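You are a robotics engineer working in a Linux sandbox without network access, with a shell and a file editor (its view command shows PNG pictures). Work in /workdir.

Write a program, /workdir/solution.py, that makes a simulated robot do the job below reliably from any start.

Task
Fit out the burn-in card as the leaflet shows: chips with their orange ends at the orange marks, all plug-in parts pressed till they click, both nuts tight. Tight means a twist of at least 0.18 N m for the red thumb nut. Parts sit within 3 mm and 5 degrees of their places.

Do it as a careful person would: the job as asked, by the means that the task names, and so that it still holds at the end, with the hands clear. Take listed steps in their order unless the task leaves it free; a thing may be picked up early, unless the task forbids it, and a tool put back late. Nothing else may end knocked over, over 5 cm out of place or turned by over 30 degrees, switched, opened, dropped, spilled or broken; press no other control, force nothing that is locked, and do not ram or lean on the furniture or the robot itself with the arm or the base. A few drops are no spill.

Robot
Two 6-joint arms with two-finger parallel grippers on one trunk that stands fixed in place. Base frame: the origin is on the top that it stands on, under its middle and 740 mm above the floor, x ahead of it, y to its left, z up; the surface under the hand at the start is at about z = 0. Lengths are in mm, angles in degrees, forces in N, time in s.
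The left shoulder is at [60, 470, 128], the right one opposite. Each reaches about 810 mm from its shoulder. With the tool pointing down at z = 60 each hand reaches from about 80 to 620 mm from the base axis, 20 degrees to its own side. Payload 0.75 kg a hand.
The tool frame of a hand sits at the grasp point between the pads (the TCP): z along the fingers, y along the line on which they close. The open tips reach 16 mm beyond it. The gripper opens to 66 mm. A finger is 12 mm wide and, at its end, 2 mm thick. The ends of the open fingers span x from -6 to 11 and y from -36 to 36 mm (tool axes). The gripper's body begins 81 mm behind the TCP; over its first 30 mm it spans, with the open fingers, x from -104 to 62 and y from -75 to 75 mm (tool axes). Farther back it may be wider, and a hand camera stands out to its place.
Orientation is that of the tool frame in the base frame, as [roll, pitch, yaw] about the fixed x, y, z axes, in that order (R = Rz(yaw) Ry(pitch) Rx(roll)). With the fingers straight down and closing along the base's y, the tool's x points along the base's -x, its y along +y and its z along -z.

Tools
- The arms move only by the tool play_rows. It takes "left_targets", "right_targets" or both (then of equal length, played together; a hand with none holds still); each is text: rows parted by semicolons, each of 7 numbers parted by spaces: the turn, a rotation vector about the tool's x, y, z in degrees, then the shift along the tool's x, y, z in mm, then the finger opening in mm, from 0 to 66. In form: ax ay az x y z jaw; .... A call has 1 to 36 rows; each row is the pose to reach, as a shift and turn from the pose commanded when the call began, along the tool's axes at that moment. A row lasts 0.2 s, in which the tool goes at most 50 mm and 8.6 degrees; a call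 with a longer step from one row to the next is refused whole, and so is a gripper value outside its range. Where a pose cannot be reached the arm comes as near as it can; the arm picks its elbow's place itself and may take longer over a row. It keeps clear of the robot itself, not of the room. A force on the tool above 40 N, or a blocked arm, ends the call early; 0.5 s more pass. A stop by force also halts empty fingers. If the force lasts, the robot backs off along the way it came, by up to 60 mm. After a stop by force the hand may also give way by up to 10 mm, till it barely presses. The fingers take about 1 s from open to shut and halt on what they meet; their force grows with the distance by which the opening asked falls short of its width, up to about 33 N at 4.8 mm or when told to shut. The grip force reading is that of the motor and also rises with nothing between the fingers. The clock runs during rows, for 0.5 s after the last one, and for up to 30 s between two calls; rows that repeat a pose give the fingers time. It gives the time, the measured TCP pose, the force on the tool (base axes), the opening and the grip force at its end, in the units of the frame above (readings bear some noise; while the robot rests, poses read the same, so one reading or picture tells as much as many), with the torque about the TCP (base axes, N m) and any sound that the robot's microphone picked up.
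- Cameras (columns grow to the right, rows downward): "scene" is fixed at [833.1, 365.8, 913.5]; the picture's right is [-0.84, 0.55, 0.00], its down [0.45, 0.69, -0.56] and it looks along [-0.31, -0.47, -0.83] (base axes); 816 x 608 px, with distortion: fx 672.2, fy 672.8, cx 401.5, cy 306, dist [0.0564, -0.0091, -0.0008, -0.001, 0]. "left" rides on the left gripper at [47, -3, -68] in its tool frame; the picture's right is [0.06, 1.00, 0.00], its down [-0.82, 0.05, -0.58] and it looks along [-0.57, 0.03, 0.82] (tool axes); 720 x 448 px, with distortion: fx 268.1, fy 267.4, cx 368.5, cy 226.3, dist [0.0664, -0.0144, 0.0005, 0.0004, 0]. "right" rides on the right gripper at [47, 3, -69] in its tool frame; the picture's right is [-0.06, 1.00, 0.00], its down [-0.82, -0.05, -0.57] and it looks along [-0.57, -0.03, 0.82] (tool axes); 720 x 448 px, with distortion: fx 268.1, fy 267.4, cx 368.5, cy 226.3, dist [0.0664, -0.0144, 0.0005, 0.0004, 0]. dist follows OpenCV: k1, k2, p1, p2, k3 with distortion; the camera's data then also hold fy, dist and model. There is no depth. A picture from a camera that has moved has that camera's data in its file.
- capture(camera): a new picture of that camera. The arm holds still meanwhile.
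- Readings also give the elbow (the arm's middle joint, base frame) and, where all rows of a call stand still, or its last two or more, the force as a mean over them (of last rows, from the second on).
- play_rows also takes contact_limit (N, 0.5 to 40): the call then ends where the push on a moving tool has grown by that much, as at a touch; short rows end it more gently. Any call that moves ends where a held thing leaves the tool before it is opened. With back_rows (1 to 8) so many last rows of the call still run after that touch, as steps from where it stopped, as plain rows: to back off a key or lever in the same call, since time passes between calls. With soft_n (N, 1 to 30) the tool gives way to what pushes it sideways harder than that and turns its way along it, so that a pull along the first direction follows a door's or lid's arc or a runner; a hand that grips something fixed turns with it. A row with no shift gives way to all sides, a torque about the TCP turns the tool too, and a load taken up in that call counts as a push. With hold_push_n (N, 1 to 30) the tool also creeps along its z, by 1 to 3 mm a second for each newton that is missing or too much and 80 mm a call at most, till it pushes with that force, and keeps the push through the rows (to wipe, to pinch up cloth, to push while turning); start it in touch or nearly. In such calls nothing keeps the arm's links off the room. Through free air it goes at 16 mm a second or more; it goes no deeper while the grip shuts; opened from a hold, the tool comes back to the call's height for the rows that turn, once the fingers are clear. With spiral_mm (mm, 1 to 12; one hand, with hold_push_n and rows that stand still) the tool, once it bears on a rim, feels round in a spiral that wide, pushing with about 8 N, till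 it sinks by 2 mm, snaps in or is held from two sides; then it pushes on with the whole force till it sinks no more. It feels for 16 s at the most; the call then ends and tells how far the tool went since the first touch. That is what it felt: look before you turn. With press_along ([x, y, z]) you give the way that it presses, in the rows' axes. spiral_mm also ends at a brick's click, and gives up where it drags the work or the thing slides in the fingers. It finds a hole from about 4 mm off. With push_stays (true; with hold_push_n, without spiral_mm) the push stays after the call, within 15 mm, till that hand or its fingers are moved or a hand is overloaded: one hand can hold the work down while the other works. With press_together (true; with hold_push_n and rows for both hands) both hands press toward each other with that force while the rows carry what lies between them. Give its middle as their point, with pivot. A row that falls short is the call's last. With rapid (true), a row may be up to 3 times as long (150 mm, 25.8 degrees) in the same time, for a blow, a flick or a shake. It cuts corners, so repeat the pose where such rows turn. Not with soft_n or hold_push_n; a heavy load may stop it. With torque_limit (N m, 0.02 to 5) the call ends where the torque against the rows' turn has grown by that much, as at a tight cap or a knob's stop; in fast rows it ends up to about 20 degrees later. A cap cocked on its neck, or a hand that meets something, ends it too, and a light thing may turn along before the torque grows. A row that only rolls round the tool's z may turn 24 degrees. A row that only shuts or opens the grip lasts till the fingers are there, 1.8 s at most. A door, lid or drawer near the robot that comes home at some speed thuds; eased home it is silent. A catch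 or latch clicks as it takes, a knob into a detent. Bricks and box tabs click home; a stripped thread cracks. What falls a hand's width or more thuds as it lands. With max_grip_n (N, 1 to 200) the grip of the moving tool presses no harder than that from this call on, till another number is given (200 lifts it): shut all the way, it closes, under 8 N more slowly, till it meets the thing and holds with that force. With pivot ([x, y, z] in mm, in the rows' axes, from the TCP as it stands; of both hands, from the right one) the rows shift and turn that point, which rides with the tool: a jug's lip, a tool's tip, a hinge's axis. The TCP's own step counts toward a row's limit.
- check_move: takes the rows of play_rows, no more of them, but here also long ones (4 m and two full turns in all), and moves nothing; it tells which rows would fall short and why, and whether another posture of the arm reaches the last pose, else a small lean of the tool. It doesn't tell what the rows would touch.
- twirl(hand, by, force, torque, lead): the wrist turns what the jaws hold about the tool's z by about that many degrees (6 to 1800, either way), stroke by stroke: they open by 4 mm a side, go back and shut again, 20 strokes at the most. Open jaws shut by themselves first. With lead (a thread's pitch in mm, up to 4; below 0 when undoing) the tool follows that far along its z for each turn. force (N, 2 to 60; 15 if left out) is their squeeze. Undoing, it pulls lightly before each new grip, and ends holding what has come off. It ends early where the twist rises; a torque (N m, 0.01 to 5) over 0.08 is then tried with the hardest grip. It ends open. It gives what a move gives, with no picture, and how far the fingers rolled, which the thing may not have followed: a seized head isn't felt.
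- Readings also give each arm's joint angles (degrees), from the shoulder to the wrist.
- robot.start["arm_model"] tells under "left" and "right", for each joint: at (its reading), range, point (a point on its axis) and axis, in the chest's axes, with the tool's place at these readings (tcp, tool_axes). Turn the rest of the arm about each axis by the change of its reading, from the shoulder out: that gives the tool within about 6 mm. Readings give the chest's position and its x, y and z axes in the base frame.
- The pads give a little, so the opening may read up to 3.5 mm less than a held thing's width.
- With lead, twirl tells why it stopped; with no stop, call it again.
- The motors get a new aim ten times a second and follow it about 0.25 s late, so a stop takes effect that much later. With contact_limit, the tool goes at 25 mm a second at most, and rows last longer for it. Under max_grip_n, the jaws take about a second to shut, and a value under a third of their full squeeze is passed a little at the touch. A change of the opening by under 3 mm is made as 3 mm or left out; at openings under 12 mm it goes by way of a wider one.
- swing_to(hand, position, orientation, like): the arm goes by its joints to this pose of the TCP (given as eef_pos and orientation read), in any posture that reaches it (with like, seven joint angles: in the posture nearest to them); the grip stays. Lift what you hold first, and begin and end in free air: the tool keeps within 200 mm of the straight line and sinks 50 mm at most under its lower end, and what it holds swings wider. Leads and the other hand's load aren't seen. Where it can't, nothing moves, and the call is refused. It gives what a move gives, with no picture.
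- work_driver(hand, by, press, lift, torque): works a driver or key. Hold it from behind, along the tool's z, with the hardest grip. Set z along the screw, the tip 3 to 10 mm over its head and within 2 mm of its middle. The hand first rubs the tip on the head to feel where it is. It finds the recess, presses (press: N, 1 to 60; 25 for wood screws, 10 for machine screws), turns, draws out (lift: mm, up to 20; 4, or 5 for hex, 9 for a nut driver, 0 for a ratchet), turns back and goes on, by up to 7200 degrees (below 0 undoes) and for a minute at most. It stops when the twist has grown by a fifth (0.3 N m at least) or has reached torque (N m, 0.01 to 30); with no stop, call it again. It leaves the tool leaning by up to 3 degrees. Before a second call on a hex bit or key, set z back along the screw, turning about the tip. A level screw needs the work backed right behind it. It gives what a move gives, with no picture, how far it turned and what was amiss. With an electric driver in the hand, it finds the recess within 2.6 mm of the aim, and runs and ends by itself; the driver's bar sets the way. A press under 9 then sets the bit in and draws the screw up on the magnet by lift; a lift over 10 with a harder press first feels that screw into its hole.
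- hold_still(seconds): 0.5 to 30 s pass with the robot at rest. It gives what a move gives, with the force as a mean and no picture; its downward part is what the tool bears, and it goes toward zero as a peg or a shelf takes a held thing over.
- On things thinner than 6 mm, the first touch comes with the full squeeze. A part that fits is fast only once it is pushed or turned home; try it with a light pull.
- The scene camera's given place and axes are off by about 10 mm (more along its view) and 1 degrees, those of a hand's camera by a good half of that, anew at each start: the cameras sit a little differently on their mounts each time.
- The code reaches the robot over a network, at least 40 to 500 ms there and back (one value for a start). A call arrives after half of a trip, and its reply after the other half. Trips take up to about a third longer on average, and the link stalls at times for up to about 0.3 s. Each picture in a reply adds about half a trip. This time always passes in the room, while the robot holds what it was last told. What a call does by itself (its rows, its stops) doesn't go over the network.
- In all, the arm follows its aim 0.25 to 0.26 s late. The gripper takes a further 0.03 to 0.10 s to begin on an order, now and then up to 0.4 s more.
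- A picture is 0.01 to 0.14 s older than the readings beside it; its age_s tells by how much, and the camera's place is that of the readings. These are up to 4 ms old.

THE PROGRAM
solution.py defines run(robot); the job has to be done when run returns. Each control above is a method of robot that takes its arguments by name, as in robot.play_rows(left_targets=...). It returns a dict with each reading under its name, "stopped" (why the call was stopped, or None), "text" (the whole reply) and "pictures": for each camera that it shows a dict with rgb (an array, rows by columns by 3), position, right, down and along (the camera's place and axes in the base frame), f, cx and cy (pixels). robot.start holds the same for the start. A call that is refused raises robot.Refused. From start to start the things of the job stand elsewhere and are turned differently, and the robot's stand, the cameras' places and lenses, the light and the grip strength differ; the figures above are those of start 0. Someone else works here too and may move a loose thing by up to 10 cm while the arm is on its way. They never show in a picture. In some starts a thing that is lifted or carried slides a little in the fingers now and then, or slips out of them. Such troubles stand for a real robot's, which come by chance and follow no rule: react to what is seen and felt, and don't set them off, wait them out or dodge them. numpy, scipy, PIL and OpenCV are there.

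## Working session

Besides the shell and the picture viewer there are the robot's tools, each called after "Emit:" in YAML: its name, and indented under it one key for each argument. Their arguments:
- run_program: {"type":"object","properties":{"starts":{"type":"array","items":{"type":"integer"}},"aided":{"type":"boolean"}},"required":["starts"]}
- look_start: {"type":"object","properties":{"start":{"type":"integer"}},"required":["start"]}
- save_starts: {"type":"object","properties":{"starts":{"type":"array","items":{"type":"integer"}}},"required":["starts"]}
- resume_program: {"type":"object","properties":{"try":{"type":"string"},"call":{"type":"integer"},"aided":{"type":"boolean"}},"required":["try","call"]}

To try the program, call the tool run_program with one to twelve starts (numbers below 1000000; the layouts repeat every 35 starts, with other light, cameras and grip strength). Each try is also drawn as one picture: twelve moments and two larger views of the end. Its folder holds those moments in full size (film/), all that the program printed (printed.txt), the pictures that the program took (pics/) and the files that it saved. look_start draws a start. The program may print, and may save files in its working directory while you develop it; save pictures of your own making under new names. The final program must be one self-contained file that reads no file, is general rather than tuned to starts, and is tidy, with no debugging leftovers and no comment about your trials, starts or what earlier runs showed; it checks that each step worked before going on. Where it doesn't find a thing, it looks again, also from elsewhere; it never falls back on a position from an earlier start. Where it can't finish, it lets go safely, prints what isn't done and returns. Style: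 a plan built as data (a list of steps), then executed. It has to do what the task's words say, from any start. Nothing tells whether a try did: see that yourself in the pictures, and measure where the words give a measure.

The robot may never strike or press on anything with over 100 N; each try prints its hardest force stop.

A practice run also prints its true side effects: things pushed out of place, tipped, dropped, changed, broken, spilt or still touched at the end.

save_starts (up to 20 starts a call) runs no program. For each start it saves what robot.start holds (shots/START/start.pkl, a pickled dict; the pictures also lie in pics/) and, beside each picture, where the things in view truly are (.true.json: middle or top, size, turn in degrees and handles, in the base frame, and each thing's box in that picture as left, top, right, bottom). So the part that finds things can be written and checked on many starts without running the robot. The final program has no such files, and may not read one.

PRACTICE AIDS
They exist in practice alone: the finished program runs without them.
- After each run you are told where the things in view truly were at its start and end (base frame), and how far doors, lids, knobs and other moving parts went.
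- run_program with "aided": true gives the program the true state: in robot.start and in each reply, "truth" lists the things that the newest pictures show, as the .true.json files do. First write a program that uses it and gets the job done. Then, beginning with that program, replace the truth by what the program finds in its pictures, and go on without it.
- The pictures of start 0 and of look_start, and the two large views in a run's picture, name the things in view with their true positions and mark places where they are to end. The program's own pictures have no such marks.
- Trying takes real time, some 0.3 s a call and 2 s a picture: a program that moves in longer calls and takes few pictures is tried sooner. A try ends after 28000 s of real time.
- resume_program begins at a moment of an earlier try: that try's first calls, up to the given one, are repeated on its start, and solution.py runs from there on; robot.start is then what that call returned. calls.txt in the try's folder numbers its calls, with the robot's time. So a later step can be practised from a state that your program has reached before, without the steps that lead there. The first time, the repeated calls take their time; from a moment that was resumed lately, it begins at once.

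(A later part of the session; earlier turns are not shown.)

```bash
cd /workdir; cat src/30_view.py src/45_hand.py src/55_space.py
```

```text
# ---------------------------------------------------------------- pictures and edges


def ramp(value, low, high):
    return np.clip((value - low) / (high - low), 0, 1)


def colour_maps(rgb):
    """How much each pixel looks like each colour, from 0 to 100. The beige table sets the white balance."""
    logs = np.log(rgb + 8)
    u, v = logs[..., 0] - logs[..., 1], logs[..., 2] - logs[..., 1]
    table = (np.abs(u - .02) < .08) & (np.abs(v + .13) < .08) & (rgb[..., 1] > 130)
    if table.sum() > 5000:
        u, v = u - np.median(u[table]) + .02, v - np.median(v[table]) - .13
    hue, strength, light = np.degrees(np.arctan2(v, u)), np.hypot(u, v), rgb.max(2)
    bluish = (v + .13 - u + .02) / .63  # 0 on the table, 1 on a tray
    plain = ramp(np.abs(u + v + .08), .2, .12) * ramp(bluish, .1, .2) * ramp(bluish, .8, .62)
    dark = cv2.morphologyEx(ramp(light, 90, 55) * ramp(strength, .65, .45), cv2.MORPH_CLOSE, np.ones((5, 5)))
    maps = {"red": ramp(strength, .2, .45) * ramp(np.abs(hue), 36, 24),
            "orange": ramp(strength, .35, .6) * ramp(np.abs(hue + 54), 22, 15),
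            "yellow": ramp(strength, .3, .55) * ramp(np.abs(hue + 87), 19, 12),
            "blue": ramp(v, .32, .48) * ramp(v + .5 * u, .14, .24) * ramp(u, 0, -.15),
            "drab": np.maximum(dark, plain),
            "table": ramp(np.hypot(u - .02, v + .13), .11, .07) * ramp(light, 90, 120),
            "dark": ramp(light, 130, 90),
            "chip": np.maximum(ramp(bluish, .8, .5) * ramp(u, -.25, -.15), dark)}
    return {name: (100 * value).astype(np.uint8) for name, value in maps.items()}


class View:
    """A picture with its lens and the best known pose of its camera."""

    def __init__(self, picture):
        self.rgb = np.ascontiguousarray(picture["rgb"][..., :3])
        self.smooth = cv2.GaussianBlur(self.rgb.astype(np.float32), (0, 0), .7)
        self.free = np.ones(self.rgb.shape[:2], np.uint8)
        self.pose = frame(picture["right"], picture["down"], picture["along"], picture["position"])
        self.focal = np.array([picture["f"], picture.get("fy", picture["f"])], float)
        self.centre = np.array([picture["cx"], picture["cy"]], float)
        self.dist = np.array(picture.get("dist", np.zeros(5)), float)
        self.q = self.opening = None  # of the arm that carries the camera
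        self.colours = {}

    @property
    def eye(self):
        return self.pose[:3, 3]

    def project(self, points):
        """Pixels of points; those far outside the field of view stay outside the picture."""
        local = carry(inv(self.pose), points)
        plane = local[..., :2] / np.maximum(local[..., 2:], 1e-3)
        x, y = plane[..., 0], plane[..., 1]
        k1, k2, p1, p2, k3 = self.dist
        r2 = np.minimum(x * x + y * y, 3.)
        x, y = np.clip(x, -1.7, 1.7), np.clip(y, -1.7, 1.7)
        skew = np.stack([2 * p1 * x * y + p2 * (r2 + 2 * x * x), p1 * (r2 + 2 * y * y) + 2 * p2 * x * y], -1)
        bent = plane * (1 + r2 * (k1 + r2 * (k2 + r2 * k3)))[..., None] + skew
        return np.clip(bent * self.focal + self.centre, -2e4, 2e4)

    def rays(self, pixels):
        plane = (np.asarray(pixels, float) - self.centre) / self.focal
        plane = cv2.undistortPoints(plane.reshape(-1, 1, 2), np.eye(3), self.dist).reshape(plane.shape)
        return np.concatenate([plane, np.ones(plane.shape[:-1] + (1,))], -1) @ self.pose[:3, :3].T

    def at_height(self, pixels, z):
        rays = self.rays(pixels)
        return self.eye + rays * ((z - self.eye[2]) / np.minimum(rays[..., 2:], -1e-3))

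    def sample(self, pixels, image=None, nearest=False):
        image = self.smooth if image is None else image
        grid = np.asarray(pixels, np.float32)
        flat = grid.reshape(-1, grid.shape[-2] if grid.ndim > 1 else 1, 2)
        out = cv2.remap(image, flat, None, cv2.INTER_NEAREST if nearest else cv2.INTER_LINEAR)
        return out.reshape(grid.shape[:-1] + image.shape[2:])

    def shows(self, points):
        return self.sample(self.project(points), self.free, nearest=True) > 0

    def unmasked(self, pose):
        view = copy.copy(self)
        view.pose, view.free = pose, np.ones_like(self.free)
        return view

    def without(self, solids, margin=0):
        """The same picture with the pixels of these solids left out, and so many more around them."""
        view = copy.copy(self)
        view.free = self.free.copy()
        for solid in solids:
            if carry(inv(self.pose), solid)[:, 2].min() > 5:
                cv2.fillConvexPoly(view.free, self.outline(solid), 0, shift=4)
                cv2.polylines(view.free, [self.outline(solid)], True, 0, 2 * margin + 1, shift=4)
        return view

    def likeness(self, colour):
        if not self.colours:
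            self.colours.update(colour_maps(self.smooth))
        return self.colours[colour]

    def tinted(self, colour):
        """The same picture in grey, bright where it has that colour."""
        view = copy.copy(self)
        view.smooth = cv2.cvtColor(self.likeness(colour), cv2.COLOR_GRAY2RGB).astype(np.float32)
        return view

    def outline(self, points):
        """Convex outline of points, in sixteenths of a pixel."""
        return cv2.convexHull(np.round(self.project(points) * 16).astype(np.int32))


@dataclass
class Edges:
    """Points on a model's edges. Where `tint` is set, that mix of colours falls towards `outward`."""
    points: np.ndarray
    along: np.ndarray
    outward: np.ndarray
    tint: np.ndarray

    @staticmethod
    def line(start, end, outward, count, tint=(0, 0, 0), trim=.85):
        start, end = np.asarray(start, float), np.asarray(end, float)
        steps = .5 + trim * ((np.arange(count) + .5) / count - .5)
        rows = [np.tile(np.asarray(v, float), (count, 1)) for v in (unit(end - start), outward, tint)]
        return Edges(start + steps[:, None] * (end - start), *rows)

    @staticmethod
    def join(pieces):
        return Edges(*(np.concatenate(c) for c in zip(*((e.points, e.along, e.outward, e.tint) for e in pieces))))

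    def moved(self, pose):
        spin = pose[:3, :3].T
        return Edges(carry(pose, self.points), self.along @ spin, self.outward @ spin, self.tint)

    def only(self, keep):
        return Edges(self.points[keep], self.along[keep], self.outward[keep], self.tint[keep])


def seek_edges(view, edges, radius):
    """Searches across each edge point. Gives image normals, offsets in pixels, strengths and visibility."""
    pixels = view.project(edges.points)
    along = unit(view.project(edges.points + .3 * edges.along) - pixels)
    normal = along[:, ::-1] * (-1, 1)
    normal *= np.where(((view.project(edges.points + .3 * edges.outward) - pixels) * normal).sum(1) < 0, -1, 1)[:, None]
    steps = np.arange(-radius - 1, radius + 1.01, .5)
    across = pixels[:, None] + normal[:, None] * steps[:, None]
    profile = sum(view.sample(across + k * along[:, None]) for k in (-1.5, 0, 1.5)) / 3
    free = view.sample(across, view.free, nearest=True) > 0
    fall = profile[:, :-2] - profile[:, 2:]
    response = np.where(edges.tint.any(1)[:, None], (fall * edges.tint[:, None]).sum(2), np.linalg.norm(fall, axis=2))
    before, peak, after = response[:, :-2], response[:, 1:-1], response[:, 2:]
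    steps = steps[2:-2]
    score = np.where((peak >= before) & (peak >= after) & free[:, :-4] & free[:, 4:], peak, 0)
    best = np.arange(len(pixels)), (score * np.exp(-.5 * (steps / radius) ** 2)).argmax(1)
    curve = np.minimum(before[best] - 2 * peak[best] + after[best], -1e-6)
    found = steps[best[1]] + np.clip(.25 * (before[best] - after[best]) / curve, -.5, .5)
    middle = len(steps) // 2 + 2
    return normal, found, score[best], free[:, middle - 2:middle + 3].all(1)


def edge_support(view, edges, moves):
    """How clearly a picture shows each edge point after each move: up to 1, and about 0 in clutter or out of sight."""
    pixels = view.project(carry(moves, edges.points))
    along = 1.6 * unit(view.project(carry(moves, edges.points + .3 * edges.along)) - pixels)
    across, lengthwise = (np.linalg.norm(view.sample(pixels + step) - view.sample(pixels - step), axis=-1)
                          for step in (along[..., ::-1] * (-1, 1), along))
    return (across - lengthwise) / (across + lengthwise + 12) * view.sample(pixels, view.free, nearest=True)


@dataclass
class Fit:
    pose: np.ndarray
    information: np.ndarray
    hits: int
    seen: int

    @property
    def share(self):
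        return self.hits / max(self.seen, 1)


def fit_edges(views, model, pose, spread, radii, least=3., prior=None):
    """Fits the pose of a model, given as model(eye) -> Edges in its own frame, to pictures.

    `spread` tells how far each of the six nudges from `prior` (the start, if left out) is likely to go.
    """
    prior = pose if prior is None else prior
    stiffness = np.diag(1 / np.asarray(spread, float) ** 2) if np.ndim(spread) == 1 else np.linalg.inv(spread)
    information, hits, seen = np.zeros((6, 6)), 0, 0
    for radius in radii:
        rows, gaps, seen = [np.zeros((0, 6))], [np.zeros(0)], 0
        for view in views:
            edges = model(carry(inv(pose), view.eye)).moved(pose)
            edges = edges.only(view.shows(edges.points)) if len(edges.points) else edges
            if not len(edges.points):
                continue
            normal, found, strength, visible = seek_edges(view, edges, radius)
            good = visible & (strength > least)
            points = edges.points[good]
            slope = view.project(points[:, None] + .05 * np.eye(3)) - view.project(points)[:, None]
            slope = (slope * normal[good][:, None]).sum(2) / .05
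            rows.append(np.hstack([slope, np.radians(np.cross(points - pose[:3, 3], slope))]))
            gaps.append(found[good])
            seen += visible.sum()
        rows, gaps = np.vstack(rows), np.concatenate(gaps)
        strayed, step, noise = offset(prior, pose), np.zeros(6), max(.5, radius / 4)
        for _ in range(5):
            weights = 1 / (noise ** 2 + (gaps - rows @ step) ** 2)
            information = rows.T @ (rows * weights[:, None])
            step = np.linalg.solve(information + stiffness, rows.T @ (weights * gaps) - stiffness @ strayed)
        pose = nudge(pose, step)
        hits = int((np.abs(gaps - rows @ step) < .8).sum())
    return Fit(pose, information, hits, int(seen))



# ---------------------------------------------------------------- the hand

OPEN = 66.
TIP = np.array([3.4, 0, 16.5])
# Each finger as its camera sees it, y counted outward from the pad: knuckle, tip (three corners), inner rim.
FINGER_OUTLINES = {
    -1: np.array([(15.9, 18.9, -22), (8., 2.4, 16.5), (8., -.2, 16.5), (-1.5, -.3, 16.5), (-20.1, 4.9, -35)]),
    1: np.array([(16.5, 18.5, -22), (8.5, 1.4, 16.9), (8.5, .3, 16.9), (-1.2, .1, 16.3), (-19.8, 5.4, -35)]),
}
# Sections through a finger: z, least and greatest x, thickness.
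FINGER_SECTIONS = ((16.5, -1.5, 8.3, 2.3), (11, -3.5, 9.5, 5), (5.5, -5.5, 10.5, 7.5), (0, -7, 11.5, 10),
                   (-8, -10.5, 13, 13), (-16, -14, 15, 16.5), (-25, -18, 17, 20), (-35, -22, 20, 24),
                   (-47, -27, 25, 29), (-60, -30, 28, 29))
HAND_BODY = np.array(
    [(x, y, z) for x, z in ((-40, -105), (-40, -76), (-17, -76), (6, -76), (28, -76), (28, -105))
     for y in np.linspace(-77, 77, 8)]
    + [(x, y, z) for x, z in ((42, -68), (59, -73), (60, -96)) for y in (-12, 12)]
    + [(x, y, z) for x, z in ((-60, -105), (-80, -98), (-96, -89), (-107, -106), (-118, -124)) for y in (-22, 0, 22)])
# The line of sight that runs just clear of the fingertips, as a frame whose z points along it.
SIGHT = shift(47, 0, -68) @ turn(1, -18)


def finger_outline(side, opening):
    return (FINGER_OUTLINES[side] + (0, opening / 2, 0)) * (1, side, 1)


def finger_edges(opening):
    pieces, dark = [], (-.33,) * 3
    for side in (-1, 1):
        knuckle, outer, inner, lower, rim = finger_outline(side, opening)
        pieces += [Edges.line(outer, knuckle, (1, side, 1), 14, dark, .9),
                   Edges.line(inner, lower, (0, -side, .5), 5, dark, .7),
                   Edges.line(lower, rim, (-.5, -side, 0), 14, dark, .9)]
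    return Edges.join(pieces)


def mask_fingers(view, tool, opening, margin):
    """Marks the pixels that the hand itself takes up."""
    view.free[:4] = 0
    for side in (-1, 1):
        pixels = view.project(carry(tool, finger_outline(side, opening)))
        below = pixels[-1] + 600 * unit(pixels[-1] - pixels[-2])
        beside = pixels[0] + (600 * side, -10)
        shape = np.round(np.vstack([beside, pixels, below, (beside[0], below[1])])).astype(np.int32)
        cv2.fillPoly(view.free, [shape], 0)
        cv2.polylines(view.free, [shape], True, 0, 2 * margin)


def finger_points(opening, shut=None):
    """Points on the room that the fingers sweep between an opening and a narrower one."""
    inner = (opening if shut is None else shut) / 2
    points = []
    for z, low, high, thickness in FINGER_SECTIONS:
        outer = opening / 2 + thickness
        points += [(x, outer, z) for x in np.linspace(low, high, 2 + int((high - low) / 12))]
        points += [(x, y, z) for x in (low, high) for y in (inner, (inner + outer) / 2)]
    return np.vstack([points, np.array(points) * (1, -1, 1)])


def link_points(frames):
    """Points along the middle of the upper arm, the forearm and the wrist."""
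    return np.concatenate([carry(frames[1], [(0, 0, 130), (0, 0, 190), (0, 0, 250), (0, 0, 300)]),
                           carry(frames[2], [(0, 0, z) for z in (0, 60, 120, 180, 240, 300)]),
                           carry(frames[-1], [(0, 0, -165), (0, 0, -130)])], -2)


# ---------------------------------------------------------------- free space


class Space:
    """The table as a map of heights. A solid is the corners of a convex body; it fills all room below its top."""
    ORIGIN = np.array([-250., -950.])
    SHAPE = (1900, 1200)

    def __init__(self, solids, bases=()):
        self.solids, self.bases, self.maps = list(solids), list(bases), {}

    def heights(self, margin, bases):
        """Tenths of a millimetre, with every solid grown by the margin."""
        if (margin, bases) not in self.maps:
            layers = [(solid[:, 2].max() + up * margin, out * margin, solid)
                      for solid in self.solids + self.bases * bases for up, out in ((.5, 1.), (1., .6))]
            heights = np.full(self.SHAPE, 10 * margin, np.int16)
            for top, out, solid in sorted(layers, key=lambda layer: layer[0]):
                hull = cv2.convexHull(np.round((solid[:, :2] - self.ORIGIN) * 16).astype(np.int32))
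                cv2.fillConvexPoly(heights, hull, round(10 * top), shift=4)
                cv2.polylines(heights, [hull], True, round(10 * top), max(1, round(2 * out - 1)), shift=4)
            self.maps[margin, bases] = heights
        return self.maps[margin, bases]

    def under(self, points, margin=0, bases=True):
        """The height under each point of the solids grown by the margin."""
        cells = (points[..., :2] + (.5 - self.ORIGIN)).astype(np.int32)
        return self.heights(margin, bases)[cells[..., 1].clip(0, self.SHAPE[0] - 1), cells[..., 0].clip(0, self.SHAPE[1] - 1)] / 10

    def above(self, points, margin, bases=True):
        """How high the lowest of each set of points lies over those solids."""
        return (points[..., 2] - self.under(points, margin, bases)).min(-1)

    def uneven(self, point, reach):
        """Whether there is anything near a point that a part could lean on."""
        return np.ptp(self.under(point + steps_around(reach / 9, (9, 9, 0)))) > 2

    def open_spots(self, low, high, room, count, spacing):
        """Flat places with room around them on the table or a tray, between two corners; first those that both arms reach best."""
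        heights = self.heights(0, True)
        flat = ((heights == 0) | (heights == 10 * TRAY_FLOOR)).astype(np.uint8)
        (left, top), (right, bottom) = (np.array([low, high]) - self.ORIGIN).astype(int)
        free = cv2.distanceTransform(flat, cv2.DIST_L2, 3)[top:bottom, left:right]
        x, y = np.meshgrid(np.arange(left, right) + self.ORIGIN[0], np.arange(top, bottom) + self.ORIGIN[1])
        merit = np.where(free > room, 1000 + np.minimum(free, room + 15) - .15 * np.hypot(x - 60, np.abs(y) + 470), 0)
        spots = []
        while len(spots) < count and merit.max() > 0:
            column, row = cv2.minMaxLoc(merit)[3]
            cv2.circle(merit, (column, row), spacing, 0, -1)
            spots.append((x[row, column], y[row, column], heights[row + top, column + left] / 10))
        return np.array(spots).reshape(-1, 3)

    def clearance(self, frames, fingers, margin):
        """The same for a whole arm. Its bulkier pieces keep a wider berth than the fingers' points."""
        return np.minimum.reduce([self.above(carry(frames[-1], fingers), margin),
                                  self.above(carry(frames[-1], HAND_BODY), margin + 5),
                                  self.above(link_points(frames), margin + 42, bases=False)])
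```

```bash
cd /workdir; cat dev/spy.py dev/full.py; cat tools/lib.py; ls runs; ls runs/022*
```

```text
# ================================================================ DEV
import os, pickle, sys, time, traceback
np.set_printoptions(precision=1, suppress=True, linewidth=200)
TRACE = open("trace.txt", "w", buffering=1)
def trace(*a): print("%d %.0fs" % (SPY.n, SPY.t), *a, file=TRACE)
class Log:
    def __init__(s, name): s.f = open(name, "wb")
    def append(s, d):
        d.setdefault("n", SPY.n); pickle.dump(d, s.f); s.f.flush(); t = d.get("tag")
        ln = lambda T: np.degrees(np.arccos(np.clip(-T[2, 2], -1, 1)))
        if t == "move":
            m = d["move"]; trace("move", d["kind"], d["pose"][:3, 3], "z", d["pose"][:3, 2], *(("NONE",) if m is None else (m[0], "w%d" % m[2], carry(m[1], TIP), "%.0f>%.0f c%.1f" % (ln(d["pose"] @ m[1]), ln(m[3] @ m[1]), m[5]), "final" if m[4] else m[3][:3, 3])))
        elif t == "hold": trace("  hold", offset(d["was"], d["hold"]), offset(d["was"], d["slid"]), d["hits"])
        elif t == "refit": trace("  refit", d["kind"][:6], "n%d m%.2f tilt%.0f" % (d["count"], d["score"], d["tilt"]), d["pose"][:3, 3], "moved %.0f" % apart(d["was"], d["pose"])[0])
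        elif t == "cardfit": trace("  card", offset(BENCH[0].card, d["pose"]), d["hits"], d["seen"])
        elif t in ("line", "touch", "press", "down", "off", "label", "note"): trace("  " + t, *["%s=%s" % (k, round(v, 1) if isinstance(v, float) else np.round(v * 100) if k == "contrast" else v) for k, v in d.items() if k not in ("tag", "n")])
class Spy:
    n = t = 0; truth = None
    def attach(s, robot):
        s.r = robot; s.start = robot.start; s.Refused = robot.Refused; s.truth = robot.start.get("truth")
    def __getattr__(s, name):
        def call(**k):
            r = getattr(s.r, name)(**k)
            s.n += 1
            s.last = r; s.truth = r.get("truth", s.truth); s.t = r.get("time", s.t)
            extra = [l for l in r["text"].split("\n") if l and not l.startswith(("left", "right", "time", "chest", "truth", "stops so far"))] if name != "capture" else []
            if extra: trace("TEXT", name, extra)
            if r.get("stopped"): trace("STOP", name, r["stopped"])
            return r
        return call
SPY = Spy(); LOG = Log("log.pkl"); CALLS = Log("calls.pkl")
_play = Arm.play
def spy_play(self, aims, jaw=None, rest=0, **o):
    q0 = self.q.copy()
    try: return _play(self, aims, jaw, rest, **o)
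    finally: CALLS.append(dict(side=self.side, q0=q0, q=self.q.copy(), aims=np.array(aims), force=self.force, torque=SPY.last.get(self.side + "_wrist_torque"), width=self.width, extra=sys._getframe(1).f_code.co_name + "<" + sys._getframe(2).f_code.co_name + "<" + sys._getframe(3).f_code.co_name, tool=self.tool))
Arm.play = spy_play
def keep(tag, view, **more):
    LOG.append(dict(tag=tag, jpg=cv2.imencode(".jpg", view.rgb, [cv2.IMWRITE_JPEG_QUALITY, 98, cv2.IMWRITE_JPEG_SAMPLING_FACTOR, cv2.IMWRITE_JPEG_SAMPLING_FACTOR_444])[1], pose=view.pose.copy(), free=cv2.imencode(".png", view.free)[1], focal=view.focal, centre=view.centre, dist=view.dist, **more))
_cap = Arm.capture
def spy_cap(self):
    q0 = self.q.copy(); v = _cap(self)
    keep("view", v, side=self.side, q=self.q.copy(), q0=q0, tool=self.tool, opening=v.opening, who=sys._getframe(1).f_code.co_name, who2=sys._getframe(2).f_code.co_name, who3=sys._getframe(3).f_code.co_name,
         parts=[(p.kind.name, p.pose.copy(), p.site) for p in BENCH[0].parts], held=self.part and (self.part.kind.name, self.grasped), truth=SPY.truth)
    return v
Arm.capture = spy_cap
_scene = Bench.scene
def spy_scene(b):
    v = _scene(b); keep("scene", v, who=sys._getframe(1).f_code.co_name, parts=[(p.kind.name, p.pose.copy(), p.site) for p in b.parts], truth=SPY.truth); return v
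Bench.scene = spy_scene
BENCH = []
_bear = Bench.take_bearings
def spy_bear(b):
    _bear(b); LOG.append(dict(tag="room", card=b.card, leaflet=b.leaflet, trays=b.trays, table=b.table, scene=b.scene_pose, fixtures=b.fixtures, truth=SPY.truth))
Bench.take_bearings = spy_bear
def state(b):
    part = lambda p: p and (p.kind.name, p.pose, p.oriented, p.site, p.seat, p.strokes)
    return dict(n=SPY.n, parts=[part(p) for p in b.parts], active=b.active and b.active.side, bench={k: v for k, v in vars(b).items() if k not in ("robot", "arms", "parts", "active")},
                arms={s: dict(part=part(a.part), model=vars(a.model), rest={k: v for k, v in vars(a).items() if k not in ("robot", "part", "model")}) for s, a in b.arms.items()})
def restore(s, robot):
    K = {k.name: k for k in KINDS}; part = lambda p: p and Part(K[p[0]], *p[1:])
    b = Bench.__new__(Bench); vars(b).update(s["bench"], robot=robot, parts=[part(p) for p in s["parts"]], arms={})
    for side, d in s["arms"].items():
        a = b.arms[side] = Arm.__new__(Arm); a.model = Calibration.__new__(Calibration); vars(a.model).update(d["model"]); vars(a).update(d["rest"], robot=robot, part=part(d["part"]))
    b.active = b.arms.get(s["active"]); return b
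STATES = open("states.pkl", "wb")
def checkpoint(b, name): pickle.dump((name, state(b)), STATES); STATES.flush(); trace("==", name)
def records(path):
    with open(path, "rb") as f:
        while True:
            try: yield pickle.load(f)
            except EOFError: return
def begin(robot):
    SPY.attach(robot)
    if os.path.exists("/workdir/resume.txt") and robot.start["time"] > 0:
        name, n = open("/workdir/resume.txt").read().split()
        s = [s for _, s in records(f"/workdir/runs/{name}/states.pkl") if s["n"] == int(n)][-1]; b = restore(s, SPY); SPY.n = s["n"]
        LOG.append(dict(tag="room", card=b.card, leaflet=b.leaflet, trays=b.trays, table=b.table, scene=b.scene_pose, truth=None))
    else: b = Bench(SPY)
    BENCH.append(b); return b
SKIP = ()
DROPS = {}
if os.path.exists("/workdir/drops.txt"): DROPS = eval(open("/workdir/drops.txt").read())
RNG = np.random.default_rng(0); DROP = [0.]
_follow = Arm.follow
def drop_follow(self, path, speed, jaw=None):
    if self.part and sys._getframe(1).f_code.co_name == "travel" and len(path) > 20 and RNG.random() < DROP[0]:
        k = int(len(path) * min(1, .3 + .85 * RNG.random()))
        _follow(self, path[:k], speed, jaw); trace("FORCED DROP", self.part.kind.name, (self.tool @ self.hold)[:3, 3], carry(inv(BENCH[0].card), (self.tool @ self.hold)[:3, 3]))
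        self.play([self.aim], self.width + 14, rest=2); raise Mishap("forced drop")
    return _follow(self, path, speed, jaw)
Arm.follow = drop_follow
def run(robot):
    global RNG
    t0 = time.time(); bench, mishaps, troubled, failed = begin(robot), collections.Counter(), False, []
    name = os.getcwd().split("start")[-1]; trace(os.getcwd(), sys.argv, [k for k in robot.start if "eef" not in k][:30])
    key = round(robot.start["left_eef_pos"][0] + robot.start["right_eef_pos"][1]); RNG = np.random.default_rng(abs(key)); DROP[0] = DROPS.get(key, DROPS.get(key + 1, DROPS.get(key - 1, DROPS.get("all", 0.)))); trace("key", key, DROP)
    try:
        while undone := [step for step in PLAN if step.name not in bench.done and step not in failed and step.name not in SKIP]:
            step = undone[0]
            try:
                if troubled: checkpoint(bench, "recover"); recover(bench)
                troubled = False
                checkpoint(bench, str(step))
                step.action(bench, step)
                bench.done.add(step.name)
            except Exception as mishap:
                if not isinstance(mishap, (Mishap, robot.Refused)): traceback.print_exc(file=TRACE); print("CRASH")
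                print(SPY.n, step.name[-6:], str(mishap).replace("stopped: stopped in row", "")[:64]); trace("MISHAP", mishap)
                mishaps[step], troubled = mishaps[step] + (str(mishap) != "forced drop"), True
                if mishaps[step] >= 4: failed.append(step)
                if len(failed) > 1 or SPY.t > 4300: break
        withdraw(bench)
    except Exception:
        traceback.print_exc(file=TRACE); print(traceback.format_exc()[-300:])
    checkpoint(bench, "end"); print("FAILED" if failed else "ok", [s.name for s in failed], "calls", SPY.n, "sim %d real %d cpu %d" % (SPY.t, time.time() - t0, time.process_time()))
import glob,pickle,json,sys,os,time
LOG=[]
for _f in sorted(glob.glob('/workdir/src/[0-9]*.py')): exec(compile(open(_f).read(),_f,'exec'))
np.set_printoptions(precision=2,suppress=True,linewidth=200)
def shot(i): return pickle.load(open(f'/workdir/shots/{i}/start.pkl','rb'))
def truth(i):
    seen={}
    for c in ['scene','left','right']:
        for th in json.load(open(f'/workdir/shots/{i}/pics/000_{c}.true.json'))['things']: seen[(th['name'],tuple(th['centre']))]=th
    return list(seen.values())
def save(name,im): cv2.imwrite('/workdir/view/'+name+'.png',np.ascontiguousarray(im[:,:,::-1]))
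def tile(T,n):
    T=list(T)
    while len(T)%n: T.append(T[0]*0)
    return np.vstack([np.hstack(T[i:i+n]) for i in range(0,len(T),n)])
def dots(im,uv,col=(255,0,0),s=1,r=1):
    for u in np.reshape(uv,(-1,2)):
        if np.abs(u).max()<3000: cv2.circle(im,(int(((u[0]+.5)*s-.5)*16),int(((u[1]+.5)*s-.5)*16)),int(16*r),col,-1,cv2.LINE_AA,4)
    return im
def reading(r,side):
    T=shift(r[side+'_eef_pos']); T[:3,:3]=Rotation.from_euler('xyz',r[side+'_orientation'],degrees=True).as_matrix(); return T
SH={'left':np.array([60,470,128.]),'right':np.array([60,-470,128.])}
def logview(d):
    v=View(dict(rgb=cv2.imdecode(d['jpg'],1),right=X,down=Y,along=Z,position=X,f=d['focal'][0],fy=d['focal'][1],cx=d['centre'][0],cy=d['centre'][1],dist=d['dist'])); v.pose=d['pose'].copy(); v.free=cv2.imdecode(d['free'],0); return v
def records(path):
    with open(path,'rb') as f:
        while True:
            try: yield pickle.load(f)
            except EOFError: return
def log(run,name='log'):
    L=list(records(f'/workdir/runs/{run}/{name}.pkl')); return L[0] if isinstance(L[0],list) else L
KN={k.name:k for k in KINDS}
def bench_at(room,d,card=None):
    b=Bench.__new__(Bench); b.card,b.leaflet,b.trays,b.table=(room['card'] if card is None else card),room['leaflet'],room['trays'],room['table']; b.fixtures=[]; b.lost=[]
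    class A:
        part=None
        def __init__(s,y): s.model=s; s.y=y
        def base(s): return shift(60,s.y,128)
    b.arms={'left':A(470),'right':A(-470)}; b.parts=[Part(KN[n],p.copy(),False,s) for n,p,s in d['parts']]; return b
def draw(v,kind,poses,h=60,s=2.,centre=None,text=None):
    c=v.project(poses[0][:3,3] if centre is None else centre); o=np.clip(c.astype(int)-h,0,np.array(v.rgb.shape[1::-1])-2*h)
    im=cv2.resize(v.rgb[o[1]:o[1]+2*h,o[0]:o[0]+2*h],None,fx=s,fy=s,interpolation=cv2.INTER_CUBIC)
    for P,col in zip(poses,((255,255,0),(255,0,255),(0,255,0))):
        if P is not None: dots(im,v.project(kind.edges(carry(inv(P),v.eye)).moved(P).points)-o,col,s)
    if text: cv2.putText(im,text,(3,14),0,.45,(255,255,0),1)
    return im
003_start5
004_start0
005_start12
005_start8
006_start8
007_start17
008_start0
009_start19
009_start4
009_start6
009_start9
010_start0
010_start19
011_start0
012_start0
012_start19
012_start4
013_start0
013_start1
013_start2
013_start6
014_start0
015_start0
016_start0
017_start0
018_start0
019_start0
020_start0
021_start0
021_start1
021_start2
021_start3
021_start5
021_start7
022_start0
022_start10
022_start11
022_start2
022_start4
022_start6
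022_start8
022_start9
023_start0
runs/022_start0:
calls.pkl
calls.txt
film
film.png
log.pkl
pics
printed.txt
solution.py
states.pkl
trace.txt

runs/022_start10:
calls.pkl
calls.txt
film
film.png
log.pkl
pics
printed.txt
solution.py
states.pkl
trace.txt

runs/022_start11:
calls.pkl
calls.txt
film
film.png
log.pkl
pics
printed.txt
solution.py
states.pkl
trace.txt

runs/022_start2:
calls.pkl
calls.txt
film
film.png
log.pkl
pics
printed.txt
solution.py
states.pkl
trace.txt

runs/022_start4:
calls.pkl
calls.txt
film
film.png
log.pkl
pics
printed.txt
solution.py
states.pkl
trace.txt

runs/022_start6:
calls.pkl
calls.txt
film
film.png
log.pkl
pics
printed.txt
solution.py
states.pkl
trace.txt

runs/022_start8:
calls.pkl
calls.txt
film
film.png
log.pkl
pics
printed.txt
solution.py
states.pkl
trace.txt

runs/022_start9:
calls.pkl
calls.txt
film
film.png
log.pkl
pics
printed.txt
solution.py
states.pkl
trace.txt
```

```bash
cd /workdir/runs; for s in 0 2 4 6 8 9 10 11; do echo "--- $s"; cat 022_start$s/printed.txt | head -24 | cut -c1-110; done
```

```text
--- 0
897  at S2 the right arm was  2 (right hand): the held thing left the tool;
898  at S2 the right arm was  4 (right hand): the held thing left the tool;
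966  at S2 the fingers did not close on the nut as they should
981  at S2 the fingers met something beside the nut
FAILED ['tighten the nut at S2'] calls 1855 sim 3299 real 3907 cpu 150
--- 2
165 U3 the right arm was  13 (right hand): the held thing left the tool
238 U3 the chip is not where it was
337 U3 the fingers met something beside the chip
376 U3 the chip is not where it was
716  of U3 the heat sink does not sit right
1105  studs the left arm cannot reach that far
1965 R3 the white load module does not click into R3
2450 F2 the fuse holder does not line up with its place
FAILED ['U3'] calls 2467 sim 4687 real 5040 cpu 232
--- 4
577  studs the left arm cannot reach that far
674  studs the clamp bar does not line up with its place
845  studs the clamp bar does not line up with its place
849  studs there is nowhere to set the clamp bar down
852 S1 there is nowhere to set the clamp bar down
855 S1 there is nowhere to set the clamp bar down
858 S1 there is nowhere to set the clamp bar down
861 S1 there is nowhere to set the clamp bar down
FAILED ['the studs', 'S1'] calls 885 sim 1271 real 1627 cpu 124
--- 6
170 U3 the fingers did not close on the chip as they should
175 U3 the chip is not where it was
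491  studs the left arm cannot reach that far
539  studs the left arm cannot reach that far
579  studs the left arm cannot reach that far
866  studs the clamp bar does not line up with its place
870 S1 there is nowhere to set the clamp bar down
873 S1 there is nowhere to set the clamp bar down
876 S1 there is nowhere to set the clamp bar down
879 S1 there is nowhere to set the clamp bar down
FAILED ['the studs', 'S1'] calls 903 sim 1599 real 1936 cpu 158
--- 8
579  studs the clamp bar does not line up with its place
793  studs the clamp bar does not line up with its place
1112  studs the clamp bar does not go down at the studs
1116  studs there is nowhere to set the clamp bar down
1119 S1 there is nowhere to set the clamp bar down
1122 S1 there is nowhere to set the clamp bar down
1125 S1 there is nowhere to set the clamp bar down
1128 S1 there is nowhere to set the clamp bar down
FAILED ['the studs', 'S1'] calls 1152 sim 1592 real 1950 cpu 114
--- 9
122 U2 forced drop
246 U3 forced drop
316 U3 the chip is not to be found
418 U3 forced drop
529 U3 the chip meets something over its place
535 U3 forced drop
652 U3 the chip meets something over its place
766 U3 the chip meets something over its place
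1032 U4 the chip does not click into U4
1098 U4 the chip is not where it was
1168 U4 the chip is not where it was
1232 U4 the chip is not where it was
FAILED ['U3', 'U4'] calls 1234 sim 2634 real 2617 cpu 187
--- 10
93 U1 forced drop
220 U2 forced drop
320 U2 the chip meets something over its place
433 U2 the chip meets something over its place
546 U2 the chip meets something over its place
653 U2 the chip meets something over its place
738 U3 forced drop
875 U4 the chip is not to be found
945 U4 the chip is not to be found
1022 U4 the chip is not to be found
1087 U4 the chip is not to be found
FAILED ['U2', 'U4'] calls 1088 sim 2428 real 2362 cpu 174
--- 11
255  of U1 forced drop
295  of U1 forced drop
434  of U4 forced drop
526  studs forced drop
580  studs the clamp bar is not where it was
624  studs the clamp bar is not where it was
647  studs the clamp bar is not where it was
698  studs the clamp bar is not where it was
764 S1 forced drop
852 S1 forced drop
867 S1 the thumb nut is not where it was
913 S1 forced drop
966 S1 forced drop
997 S1 the thumb nut is not where it was
1104 S1 the card is not where it was
1187 S2 no hand can get at the thumb nut
1195 S2 the thumb nut is not where it was
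1213 S2 no hand can get at the thumb nut
1220 S2 no hand can get at the thumb nut
FAILED ['the studs', 'S2'] calls 1222 sim 2401 real 2444 cpu 223
```

```bash
cd /workdir/runs; awk '$1>=850 && $1<=1033' 022_start9/trace.txt | grep -v "TEXT\|card \[" | cut -c1-170 | head -50
```

```text
860 1862s   note what=pick error=[ 0.8  0.7 -0.6  0.3 -0.4 -0. ] depth=12.8
864 1868s   hold [-0.1  0.5 -0.2  0.2  1.9  0.1] [-0.1  0.5 -0.1  0.2  2.6  0. ] [(58, 62), (62, 62)]
870 1879s   down error=[ 0.2 -1.2 -1.1 -0.  -0.1  0.1] left=-1.1
875 1886s   refit chip n1 m0.61 tilt2 [316.1 -70.    3.8] moved 3
877 1892s   refit chip n2 m0.59 tilt1 [316.9 -70.3   4.8] moved 1
880 1902s   refit chip n3 m0.59 tilt1 [316.8 -70.5   5.4] moved 1
880 1902s move chip [316.8 -70.5   6.3] z [-0. -0.  1.] left w34 [0. 0. 2.] 15>15 c1.3 final
888 1919s   note what=pick error=[ 0.2  0.4 -3.   0.2 -0.2 -0.1] depth=7.8
892 1925s   hold [ 0.8 -0.1 -0.4  0.2  0.8 -0.4] [ 0.4 -0.  -0.1 -0.1  4.4 -0.7] [(51, 62), (56, 62)]
902 1940s   hold [ 0.7 -0.1 -0.4  0.   0.6 -0.3] [ 0.4 -0.  -0.1 -0.2  4.3 -0.5] [(57, 62), (61, 62)]
909 1951s   line hop=(0, 0) error=[-0.4  0.9 -0.7  0.4 -0.  -0.5]
912 1956s   touch below=2.1 error=[ 0.1  0.1 -2.1  0.2  0.1 -0.2]
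914 1958s   hold [ 0.7 -0.1 -0.4 -0.1  0.4 -0.3] [ 0.7 -0.1 -0.4 -0.1  0.5 -0.3] [(57, 62), (56, 62)]
914 1958s   touch below=2.2 corner=2.0 error=[ 0.1  0.2 -2.2  0.2  0.1 -0.3] clicked=False
915 1960s   press force=14 strayed=[-0.  -0.  -0.1] read=[ 5.  -7.7 22.1] clicked=False
916 1962s   press force=18 strayed=[ 0.1 -0.  -0.1] read=[  8.6 -10.4  28.5] clicked=False
917 1964s   press force=21 strayed=[ 0.1 -0.  -0.2] read=[ 6.  -7.2 28.4] clicked=False
918 1966s STOP play_rows stopped in row 5 (left hand): the force on the tool passed its limit at 40 N (the readings are from after the stop); the commanded pose is now th
918 1966s   note what=pressed left=3.1 clicked=False
926 1976s   hold [ 0.8 -0.1 -0.5  0.1  0.8 -0.2] [ 0.5 -0.  -0.2 -0.1  4.4 -0.4] [(57, 62), (60, 62)]
935 1990s   hold [ 0.7 -0.1 -0.4  0.   0.6 -0.2] [ 0.7 -0.1 -0.4  0.   0.8 -0.2] [(57, 62), (57, 62)]
947 2009s   line hop=(0, 0) error=[ 1.7 -1.4 12.7 -1.3 -0.8 -0.2]
951 2016s   touch below=2.2 error=[ 0.1 -0.  -2.2 -0.2  0.3 -0.2]
953 2018s   hold [ 0.7 -0.1 -0.5 -0.   0.2 -0. ] [ 0.7 -0.1 -0.5 -0.   0.3 -0. ] [(57, 62), (57, 62)]
953 2018s   touch below=2.3 corner=2.1 error=[ 0.1 -0.  -2.3 -0.2  0.3 -0.1] clicked=False
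954 2020s   press force=14 strayed=[-0.2  0.   0.1] read=[-13.2  15.9  19.8] clicked=False
955 2022s   press force=18 strayed=[-0.2 -0.   0.1] read=[ 3.2 -3.6 29.3] clicked=False
956 2024s   press force=21 strayed=[-0.1 -0.   0. ] read=[-15.4  18.   25.5] clicked=False
957 2025s STOP play_rows stopped in row 3 (left hand): the force on the tool passed its limit at 40 N (the readings are from after the stop); the commanded pose is now th
957 2025s   note what=pressed left=3.0 clicked=False
965 2036s   hold [ 0.9 -0.1 -0.6 -0.   0.3 -0.1] [ 0.8 -0.1 -0.6 -0.   0.3 -0.1] [(57, 62), (57, 62)]
974 2049s   hold [ 0.9 -0.1 -0.7 -0.2  1.   0.1] [ 0.9 -0.1 -0.7 -0.2  1.1  0.1] [(56, 62), (57, 62)]
984 2063s   hold [ 0.9 -0.1 -0.6  0.1  0.7 -0. ] [ 0.9 -0.1 -0.7  0.1  0.7  0. ] [(56, 62), (56, 62)]
998 2085s   line hop=(1, 0) error=[-0.9 -0.8  9.9 -0.4 -0.6 -0.1]
1001 2090s   touch below=0.8 error=[-1.4  0.5 -0.8  0.4 -0.1 -0.2]
1003 2092s   hold [ 0.9 -0.1 -0.9  0.   0.3 -0. ] [ 0.9 -0.1 -0.9  0.   0.3 -0. ] [(56, 62), (56, 62)]
1003 2092s   touch below=2.3 corner=2.0 error=[ 0.1 -1.  -2.3 -0.  -0.2 -0.3] clicked=False
1004 2094s   press force=14 strayed=[-0.  -0.1 -0.2] read=[ 3.4 -5.  25.5] clicked=False
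1005 2096s   press force=18 strayed=[-0.  -0.1 -0.3] read=[ 6.4 -7.7 31.1] clicked=False
1006 2098s   press force=21 strayed=[-0.  -0.1 -0.3] read=[ 0.2 -0.6 31.1] clicked=False
1007 2099s STOP play_rows stopped in row 3 (left hand): the force on the tool passed its limit at 40 N (the readings are from after the stop); the commanded pose is now t
1007 2099s   note what=pressed left=2.9 clicked=False
1026 2131s   note what=tamp left=0.6 lean=20.0
1027 2132s   press force=12 strayed=[ 0.3 -0.1 -0.5] read=[ 5.9 -6.4 19.9] clicked=False
1028 2134s   press force=17 strayed=[ 0.  -0.  -0.7] read=[ 2.2 -2.8 24. ] clicked=False
1029 2136s   press force=21 strayed=[-0.   0.1 -0.8] read=[ 1.7 -3.3 29.2] clicked=False
1030 2137s STOP play_rows stopped in row 4 (left hand): the force on the tool passed its limit at 40 N (the readings are from after the stop); the commanded pose is now t
1032 2141s MISHAP the chip does not click into U4
1032 2141s == recover
```

```bash
cd /workdir/runs; awk '$1>=1770 && $1<=1966' 022_start2/trace.txt | grep -v "TEXT\|card \[" | cut -c1-150 | awk 'NR<=14 || /move|==|MISHAP|note/' | head -40
```

```text
1774 3394s   hold [ 0.1  0.2 -0.1 -0.1 -0.8 -0.1] [ 0.1  0.2 -0.1 -0.1 -0.8 -0.1] [(41, 45), (41, 45)]
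1777 3400s   line hop=(0, 0) error=[-0.1 -0.1 -0.1  0.3 -0.   0.1]
1779 3403s   touch below=0.8 error=[ 0.  -0.1 -0.8  0.3 -0.   0.1]
1781 3405s   hold [ 0.4  0.3  0.  -0.3  0.5 -0. ] [ 0.4  0.3  0.1 -0.5  0.6 -0. ] [(37, 45), (36, 45)]
1781 3405s   touch below=2.8 corner=2.7 error=[-0.5 -0.2 -2.8  0.2 -0.   0.1] clicked=False
1782 3408s   press force=14 strayed=[ 0.2  0.4 -1.3] read=[ 6.9  9.2 22.9] clicked=False
1783 3409s   press force=18 strayed=[ 0.4  0.1 -4.4] read=[ 3.4  4.3 23.6] clicked=True
1783 3409s   note what=pressed left=0.1 clicked=True
1786 3414s == white load module at R3
1790 3422s   refit white  n2 m0.76 tilt0 [ 223.6 -303.3    8.4] moved 1
1790 3422s   label kind=white load module sharpness=[ 0.8  0.8 -0.6  0.2] contrast=[ 0.  0.  0. 12.]
1792 3427s   label kind=white load module sharpness=[0.8 0.8 1.3 0.2] contrast=[ 0.  0.  0. 12.]
1794 3434s   label kind=white load module sharpness=[0.8 0.8 1.3 1.3] contrast=[ 0.  0.  0. 29.]
1794 3434s move white load module [ 223.5 -303.4    8.8] z [-0.3  0.9  0. ] right w28 [-0. -6.  0.] 0>0 c3.1 [ 376.  -284.    16.8]
1809 3468s   note what=pick error=[ 0.9  1.5 -0.3  0.8 -0.7 -0.3] depth=15.0
1826 3494s   refit white  n1 m0.94 tilt1 [ 377.7 -282.9   16.4] moved 1
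1826 3494s move white load module [ 377.7 -282.9   16.8] z [0.5 0.9 0. ] right w28 [0. 3. 0.] 60>30 c2.0 final
1843 3528s   note what=pick error=[-0.2  0.6  0.8  0.3 -0.2 -0.1] depth=10.1
1868 3569s   note what=pressed left=6.1 clicked=False
1894 3610s   note what=pressed left=5.9 clicked=False
1921 3654s   note what=pressed left=5.7 clicked=False
1946 3693s   note what=pressed left=4.9 clicked=False
1963 3729s   note what=tamp left=-4.7 lean=10.1
1965 3733s MISHAP the white load module does not click into R3
1965 3733s == recover
```

```bash
cd /workdir/runs; awk '$1>=1843 && $1<=2110' 022_start2/trace.txt | grep -v "TEXT\|card \[" | cut -c1-140 | awk 'NR<=22 || /move|==|MISHAP|note|refit/' | head -50; cat ../tools/pv.py ../tools/vw.py
```

```text
1843 3528s   note what=pick error=[-0.2  0.6  0.8  0.3 -0.2 -0.1] depth=10.1
1847 3535s   hold [ 0.9  0.2 -0.1  0.2  0.3 -0.1] [ 3.3  0.2  1.   0.1 12.   0. ] [(23, 24), (37, 38)]
1851 3540s   hold [-0.2 -0.   0.1  0.1  0.4  0.4] [-0.2 -0.   0.1  0.1  0.4  0.4] [(38, 38), (38, 38)]
1859 3554s   line hop=(0, 0) error=[ 1.3 -0.5  2.6  0.  -0.  -0.1]
1862 3559s   touch below=1.1 error=[ 0.2  0.9 -1.1  0.4  0.5  0.1]
1864 3561s   hold [-0.1  0.  -0.  -0.1  0.3  0.2] [-0.2 -0.   0.1 -0.1  0.4  0.1] [(35, 38), (35, 38)]
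1864 3561s   touch below=1.2 corner=0.9 error=[ 0.1  0.9 -1.2  0.5  0.7  0.5] clicked=False
1865 3564s   press force=14 strayed=[-0.2 -0.1 -0.1] read=[-6.6 -6.  16.9] clicked=False
1866 3565s   press force=18 strayed=[-0.2 -0.1 -0.2] read=[ 3.7  5.8 23.4] clicked=False
1867 3567s   press force=21 strayed=[-0.4 -0.1 -0.2] read=[-7.  -6.4 20.9] clicked=False
1868 3569s   press force=24 strayed=[-0.5 -0.3 -0.3] read=[ 5.9  6.9 30.9] clicked=False
1868 3569s   note what=pressed left=6.1 clicked=False
1874 3577s   hold [-0.2 -0.  -0.  -0.   0.   0.4] [-0.2 -0.  -0.  -0.   0.   0.4] [(38, 38), (38, 38)]
1885 3595s   line hop=(0, 0) error=[-0.7  0.4  0.9  0.1  0.   0.1]
1888 3601s   touch below=1.2 error=[ 0.6 -0.7 -1.2 -0.3 -0.2  0.1]
1890 3603s   hold [ 0.   0.1 -0.3 -0.1  0.3  0.1] [ 0.   0.1 -0.3 -0.1  0.4  0.1] [(35, 38), (35, 38)]
1890 3603s   touch below=1.4 corner=1.0 error=[ 0.4 -0.7 -1.4 -0.2  0.2  0.1] clicked=False
1891 3605s   press force=14 strayed=[-0.   0.  -0.1] read=[-6.2 -5.6 17.3] clicked=False
1892 3607s   press force=18 strayed=[-0.1  0.1 -0.3] read=[ 1.9  2.5 23.6] clicked=False
1893 3609s   press force=21 strayed=[-0.1  0.2 -0.4] read=[10.5 11.2 31.3] clicked=False
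1894 3610s   press force=24 strayed=[-0.1  0.2 -0.4] read=[-8.1 -8.6 25.2] clicked=False
1894 3610s   note what=pressed left=5.9 clicked=False
1921 3654s   note what=pressed left=5.7 clicked=False
1946 3693s   note what=pressed left=4.9 clicked=False
1963 3729s   note what=tamp left=-4.7 lean=10.1
1965 3733s MISHAP the white load module does not click into R3
1965 3733s == recover
2027 3877s == white load module at R3
2031 3884s   refit white  n2 m0.79 tilt26 [456.9  24.6  39.7] moved 7
2031 3884s move white load module [456.9  24.6  39.7] z [0.  0.9 0.4] left w28 [-0. -3.  2.] 34>30 c1.0 final
2050 3918s   note what=pick error=[ 0.3 -0.3 -0.5 -0.3 -0.4 -0.3] depth=18.6
2088 3980s   note what=pressed left=4.2 clicked=False
2103 4012s   note what=tamp left=0.0 lean=10.0
2108 4021s == blue load module at R4
from lib import *
# pv.py RUN ns cols [half scale]: crop around kind, overlay all known parts (green=at capture, yellow=measured)
run=sys.argv[1]; A=log(run); K={k.name:k for k in KINDS}
L={d['n']:d for d in A if d.get('tag') in('view','scene')}
T=[]
for n in map(int,sys.argv[2].split(',')):
    k=min(L,key=lambda k:abs(k-n)); v=logview(L[k]); im=v.rgb.copy(); s=1
    M=[d for d in A if d['n']==k and d.get('tag') in('measure','bar')]
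    o=(0,0)
    if len(sys.argv)>4:
        h,s=int(sys.argv[4]),float(sys.argv[5]); c=v.project(M[-1]['was'][:3,3]) if M else np.array([360,200]); o=np.clip(c.astype(int)-h,0,np.array(im.shape[1::-1])-2*h)
        im=cv2.resize(im[o[1]:o[1]+2*h,o[0]:o[0]+2*h],None,fx=s,fy=s,interpolation=cv2.INTER_CUBIC)
    for name,P,site in L[k]['parts']:
        if carry(inv(v.pose),P[:3,3])[2]>20: dots(im,v.project(K[name].edges(carry(inv(P),v.eye)).moved(P).points)-o,(0,255,0),s)
    for d in M:
        kind=K[d.get('kind','clamp bar')]; P=d['pose']; dots(im,v.project(kind.edges(carry(inv(P),v.eye)).moved(P).points)-o,(255,255,0),s)
        print(k,kind.name,d['was'][:3,3],offset(d['was'],P),d['hits'],round(d.get('agree',0),2))
    if len(sys.argv)<=4: im=cv2.resize(im,(720,448))
    cv2.putText(im,str(k),(5,20),0,.6,(255,255,0),2); T.append(im)
save('a',tile(T,int(sys.argv[3])))
from lib import *
# vw.py RUN n1,n2,... [cols] [x0 y0 x1 y1 scale]
L={d['n']:d for d in log(sys.argv[1]) if d.get('tag') in('view','scene')}
ns=[int(n) for n in sys.argv[2].split(',')]; cols=int(sys.argv[3]) if len(sys.argv)>3 else 2
T=[]
for n in ns:
    k=min(L,key=lambda k:abs(k-n)); im=logview(L[k]).rgb
    if len(sys.argv)>4:
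        x0,y0,x1,y1=map(int,sys.argv[4:8]); im=cv2.resize(im[y0:y1,x0:x1],None,fx=float(sys.argv[8]),fy=float(sys.argv[8]),interpolation=cv2.INTER_CUBIC)
    else: im=cv2.resize(im,(720,448))
    im=im.copy(); cv2.putText(im,str(k),(5,20),0,.6,(255,255,0),2); T.append(im)
save('a',tile(T,cols))
```

```bash
cd /workdir/tools; python vw.py 022_start9 880,902,1014,1040 2 200 100 560 400 1.5; grep -n "touch\|press" ../runs/022_start9/trace.txt | head -12 | cut -c1-140
```

```text
39:97 226s   touch below=3.6 error=[-0.3  0.2 -3.6  0.   0.4  0.3]
41:99 228s   touch below=4.4 corner=4.4 error=[ 0.1  0.4 -4.4  0.1  0.2  0.3] clicked=False
43:100 230s   press force=14 strayed=[-0.2 -0.6 -0.9] read=[ 2.8  2.  22.8] clicked=True
44:100 230s   note what=pressed left=-0.3 clicked=True
64:221 481s   touch below=3.7 error=[-0.2  0.3 -3.7 -0.6  0.5 -0.3]
66:223 483s   touch below=4.7 corner=4.6 error=[-0.   0.6 -4.7 -0.4  0.3 -0.2] clicked=False
67:224 485s   press force=14 strayed=[ 0.2 -0.1 -0.2] read=[ 2.8  2.9 22.4] clicked=False
69:225 487s   press force=18 strayed=[ 0.  -0.4 -1.1] read=[ 4.9  4.8 28.6] clicked=True
70:225 487s   note what=pressed left=-0.6 clicked=True
106:529 1157s   touch below=-11.2 error=[ 1.7  1.7 11.2  1.1 -0.6  0.3]
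125:652 1424s   touch below=-11.1 error=[ 1.6  1.5 11.1  0.9 -0.4 -0.2]
142:766 1661s   touch below=-10.9 error=[ 1.5  1.3 10.9  0.7 -0.5 -0.2]
```

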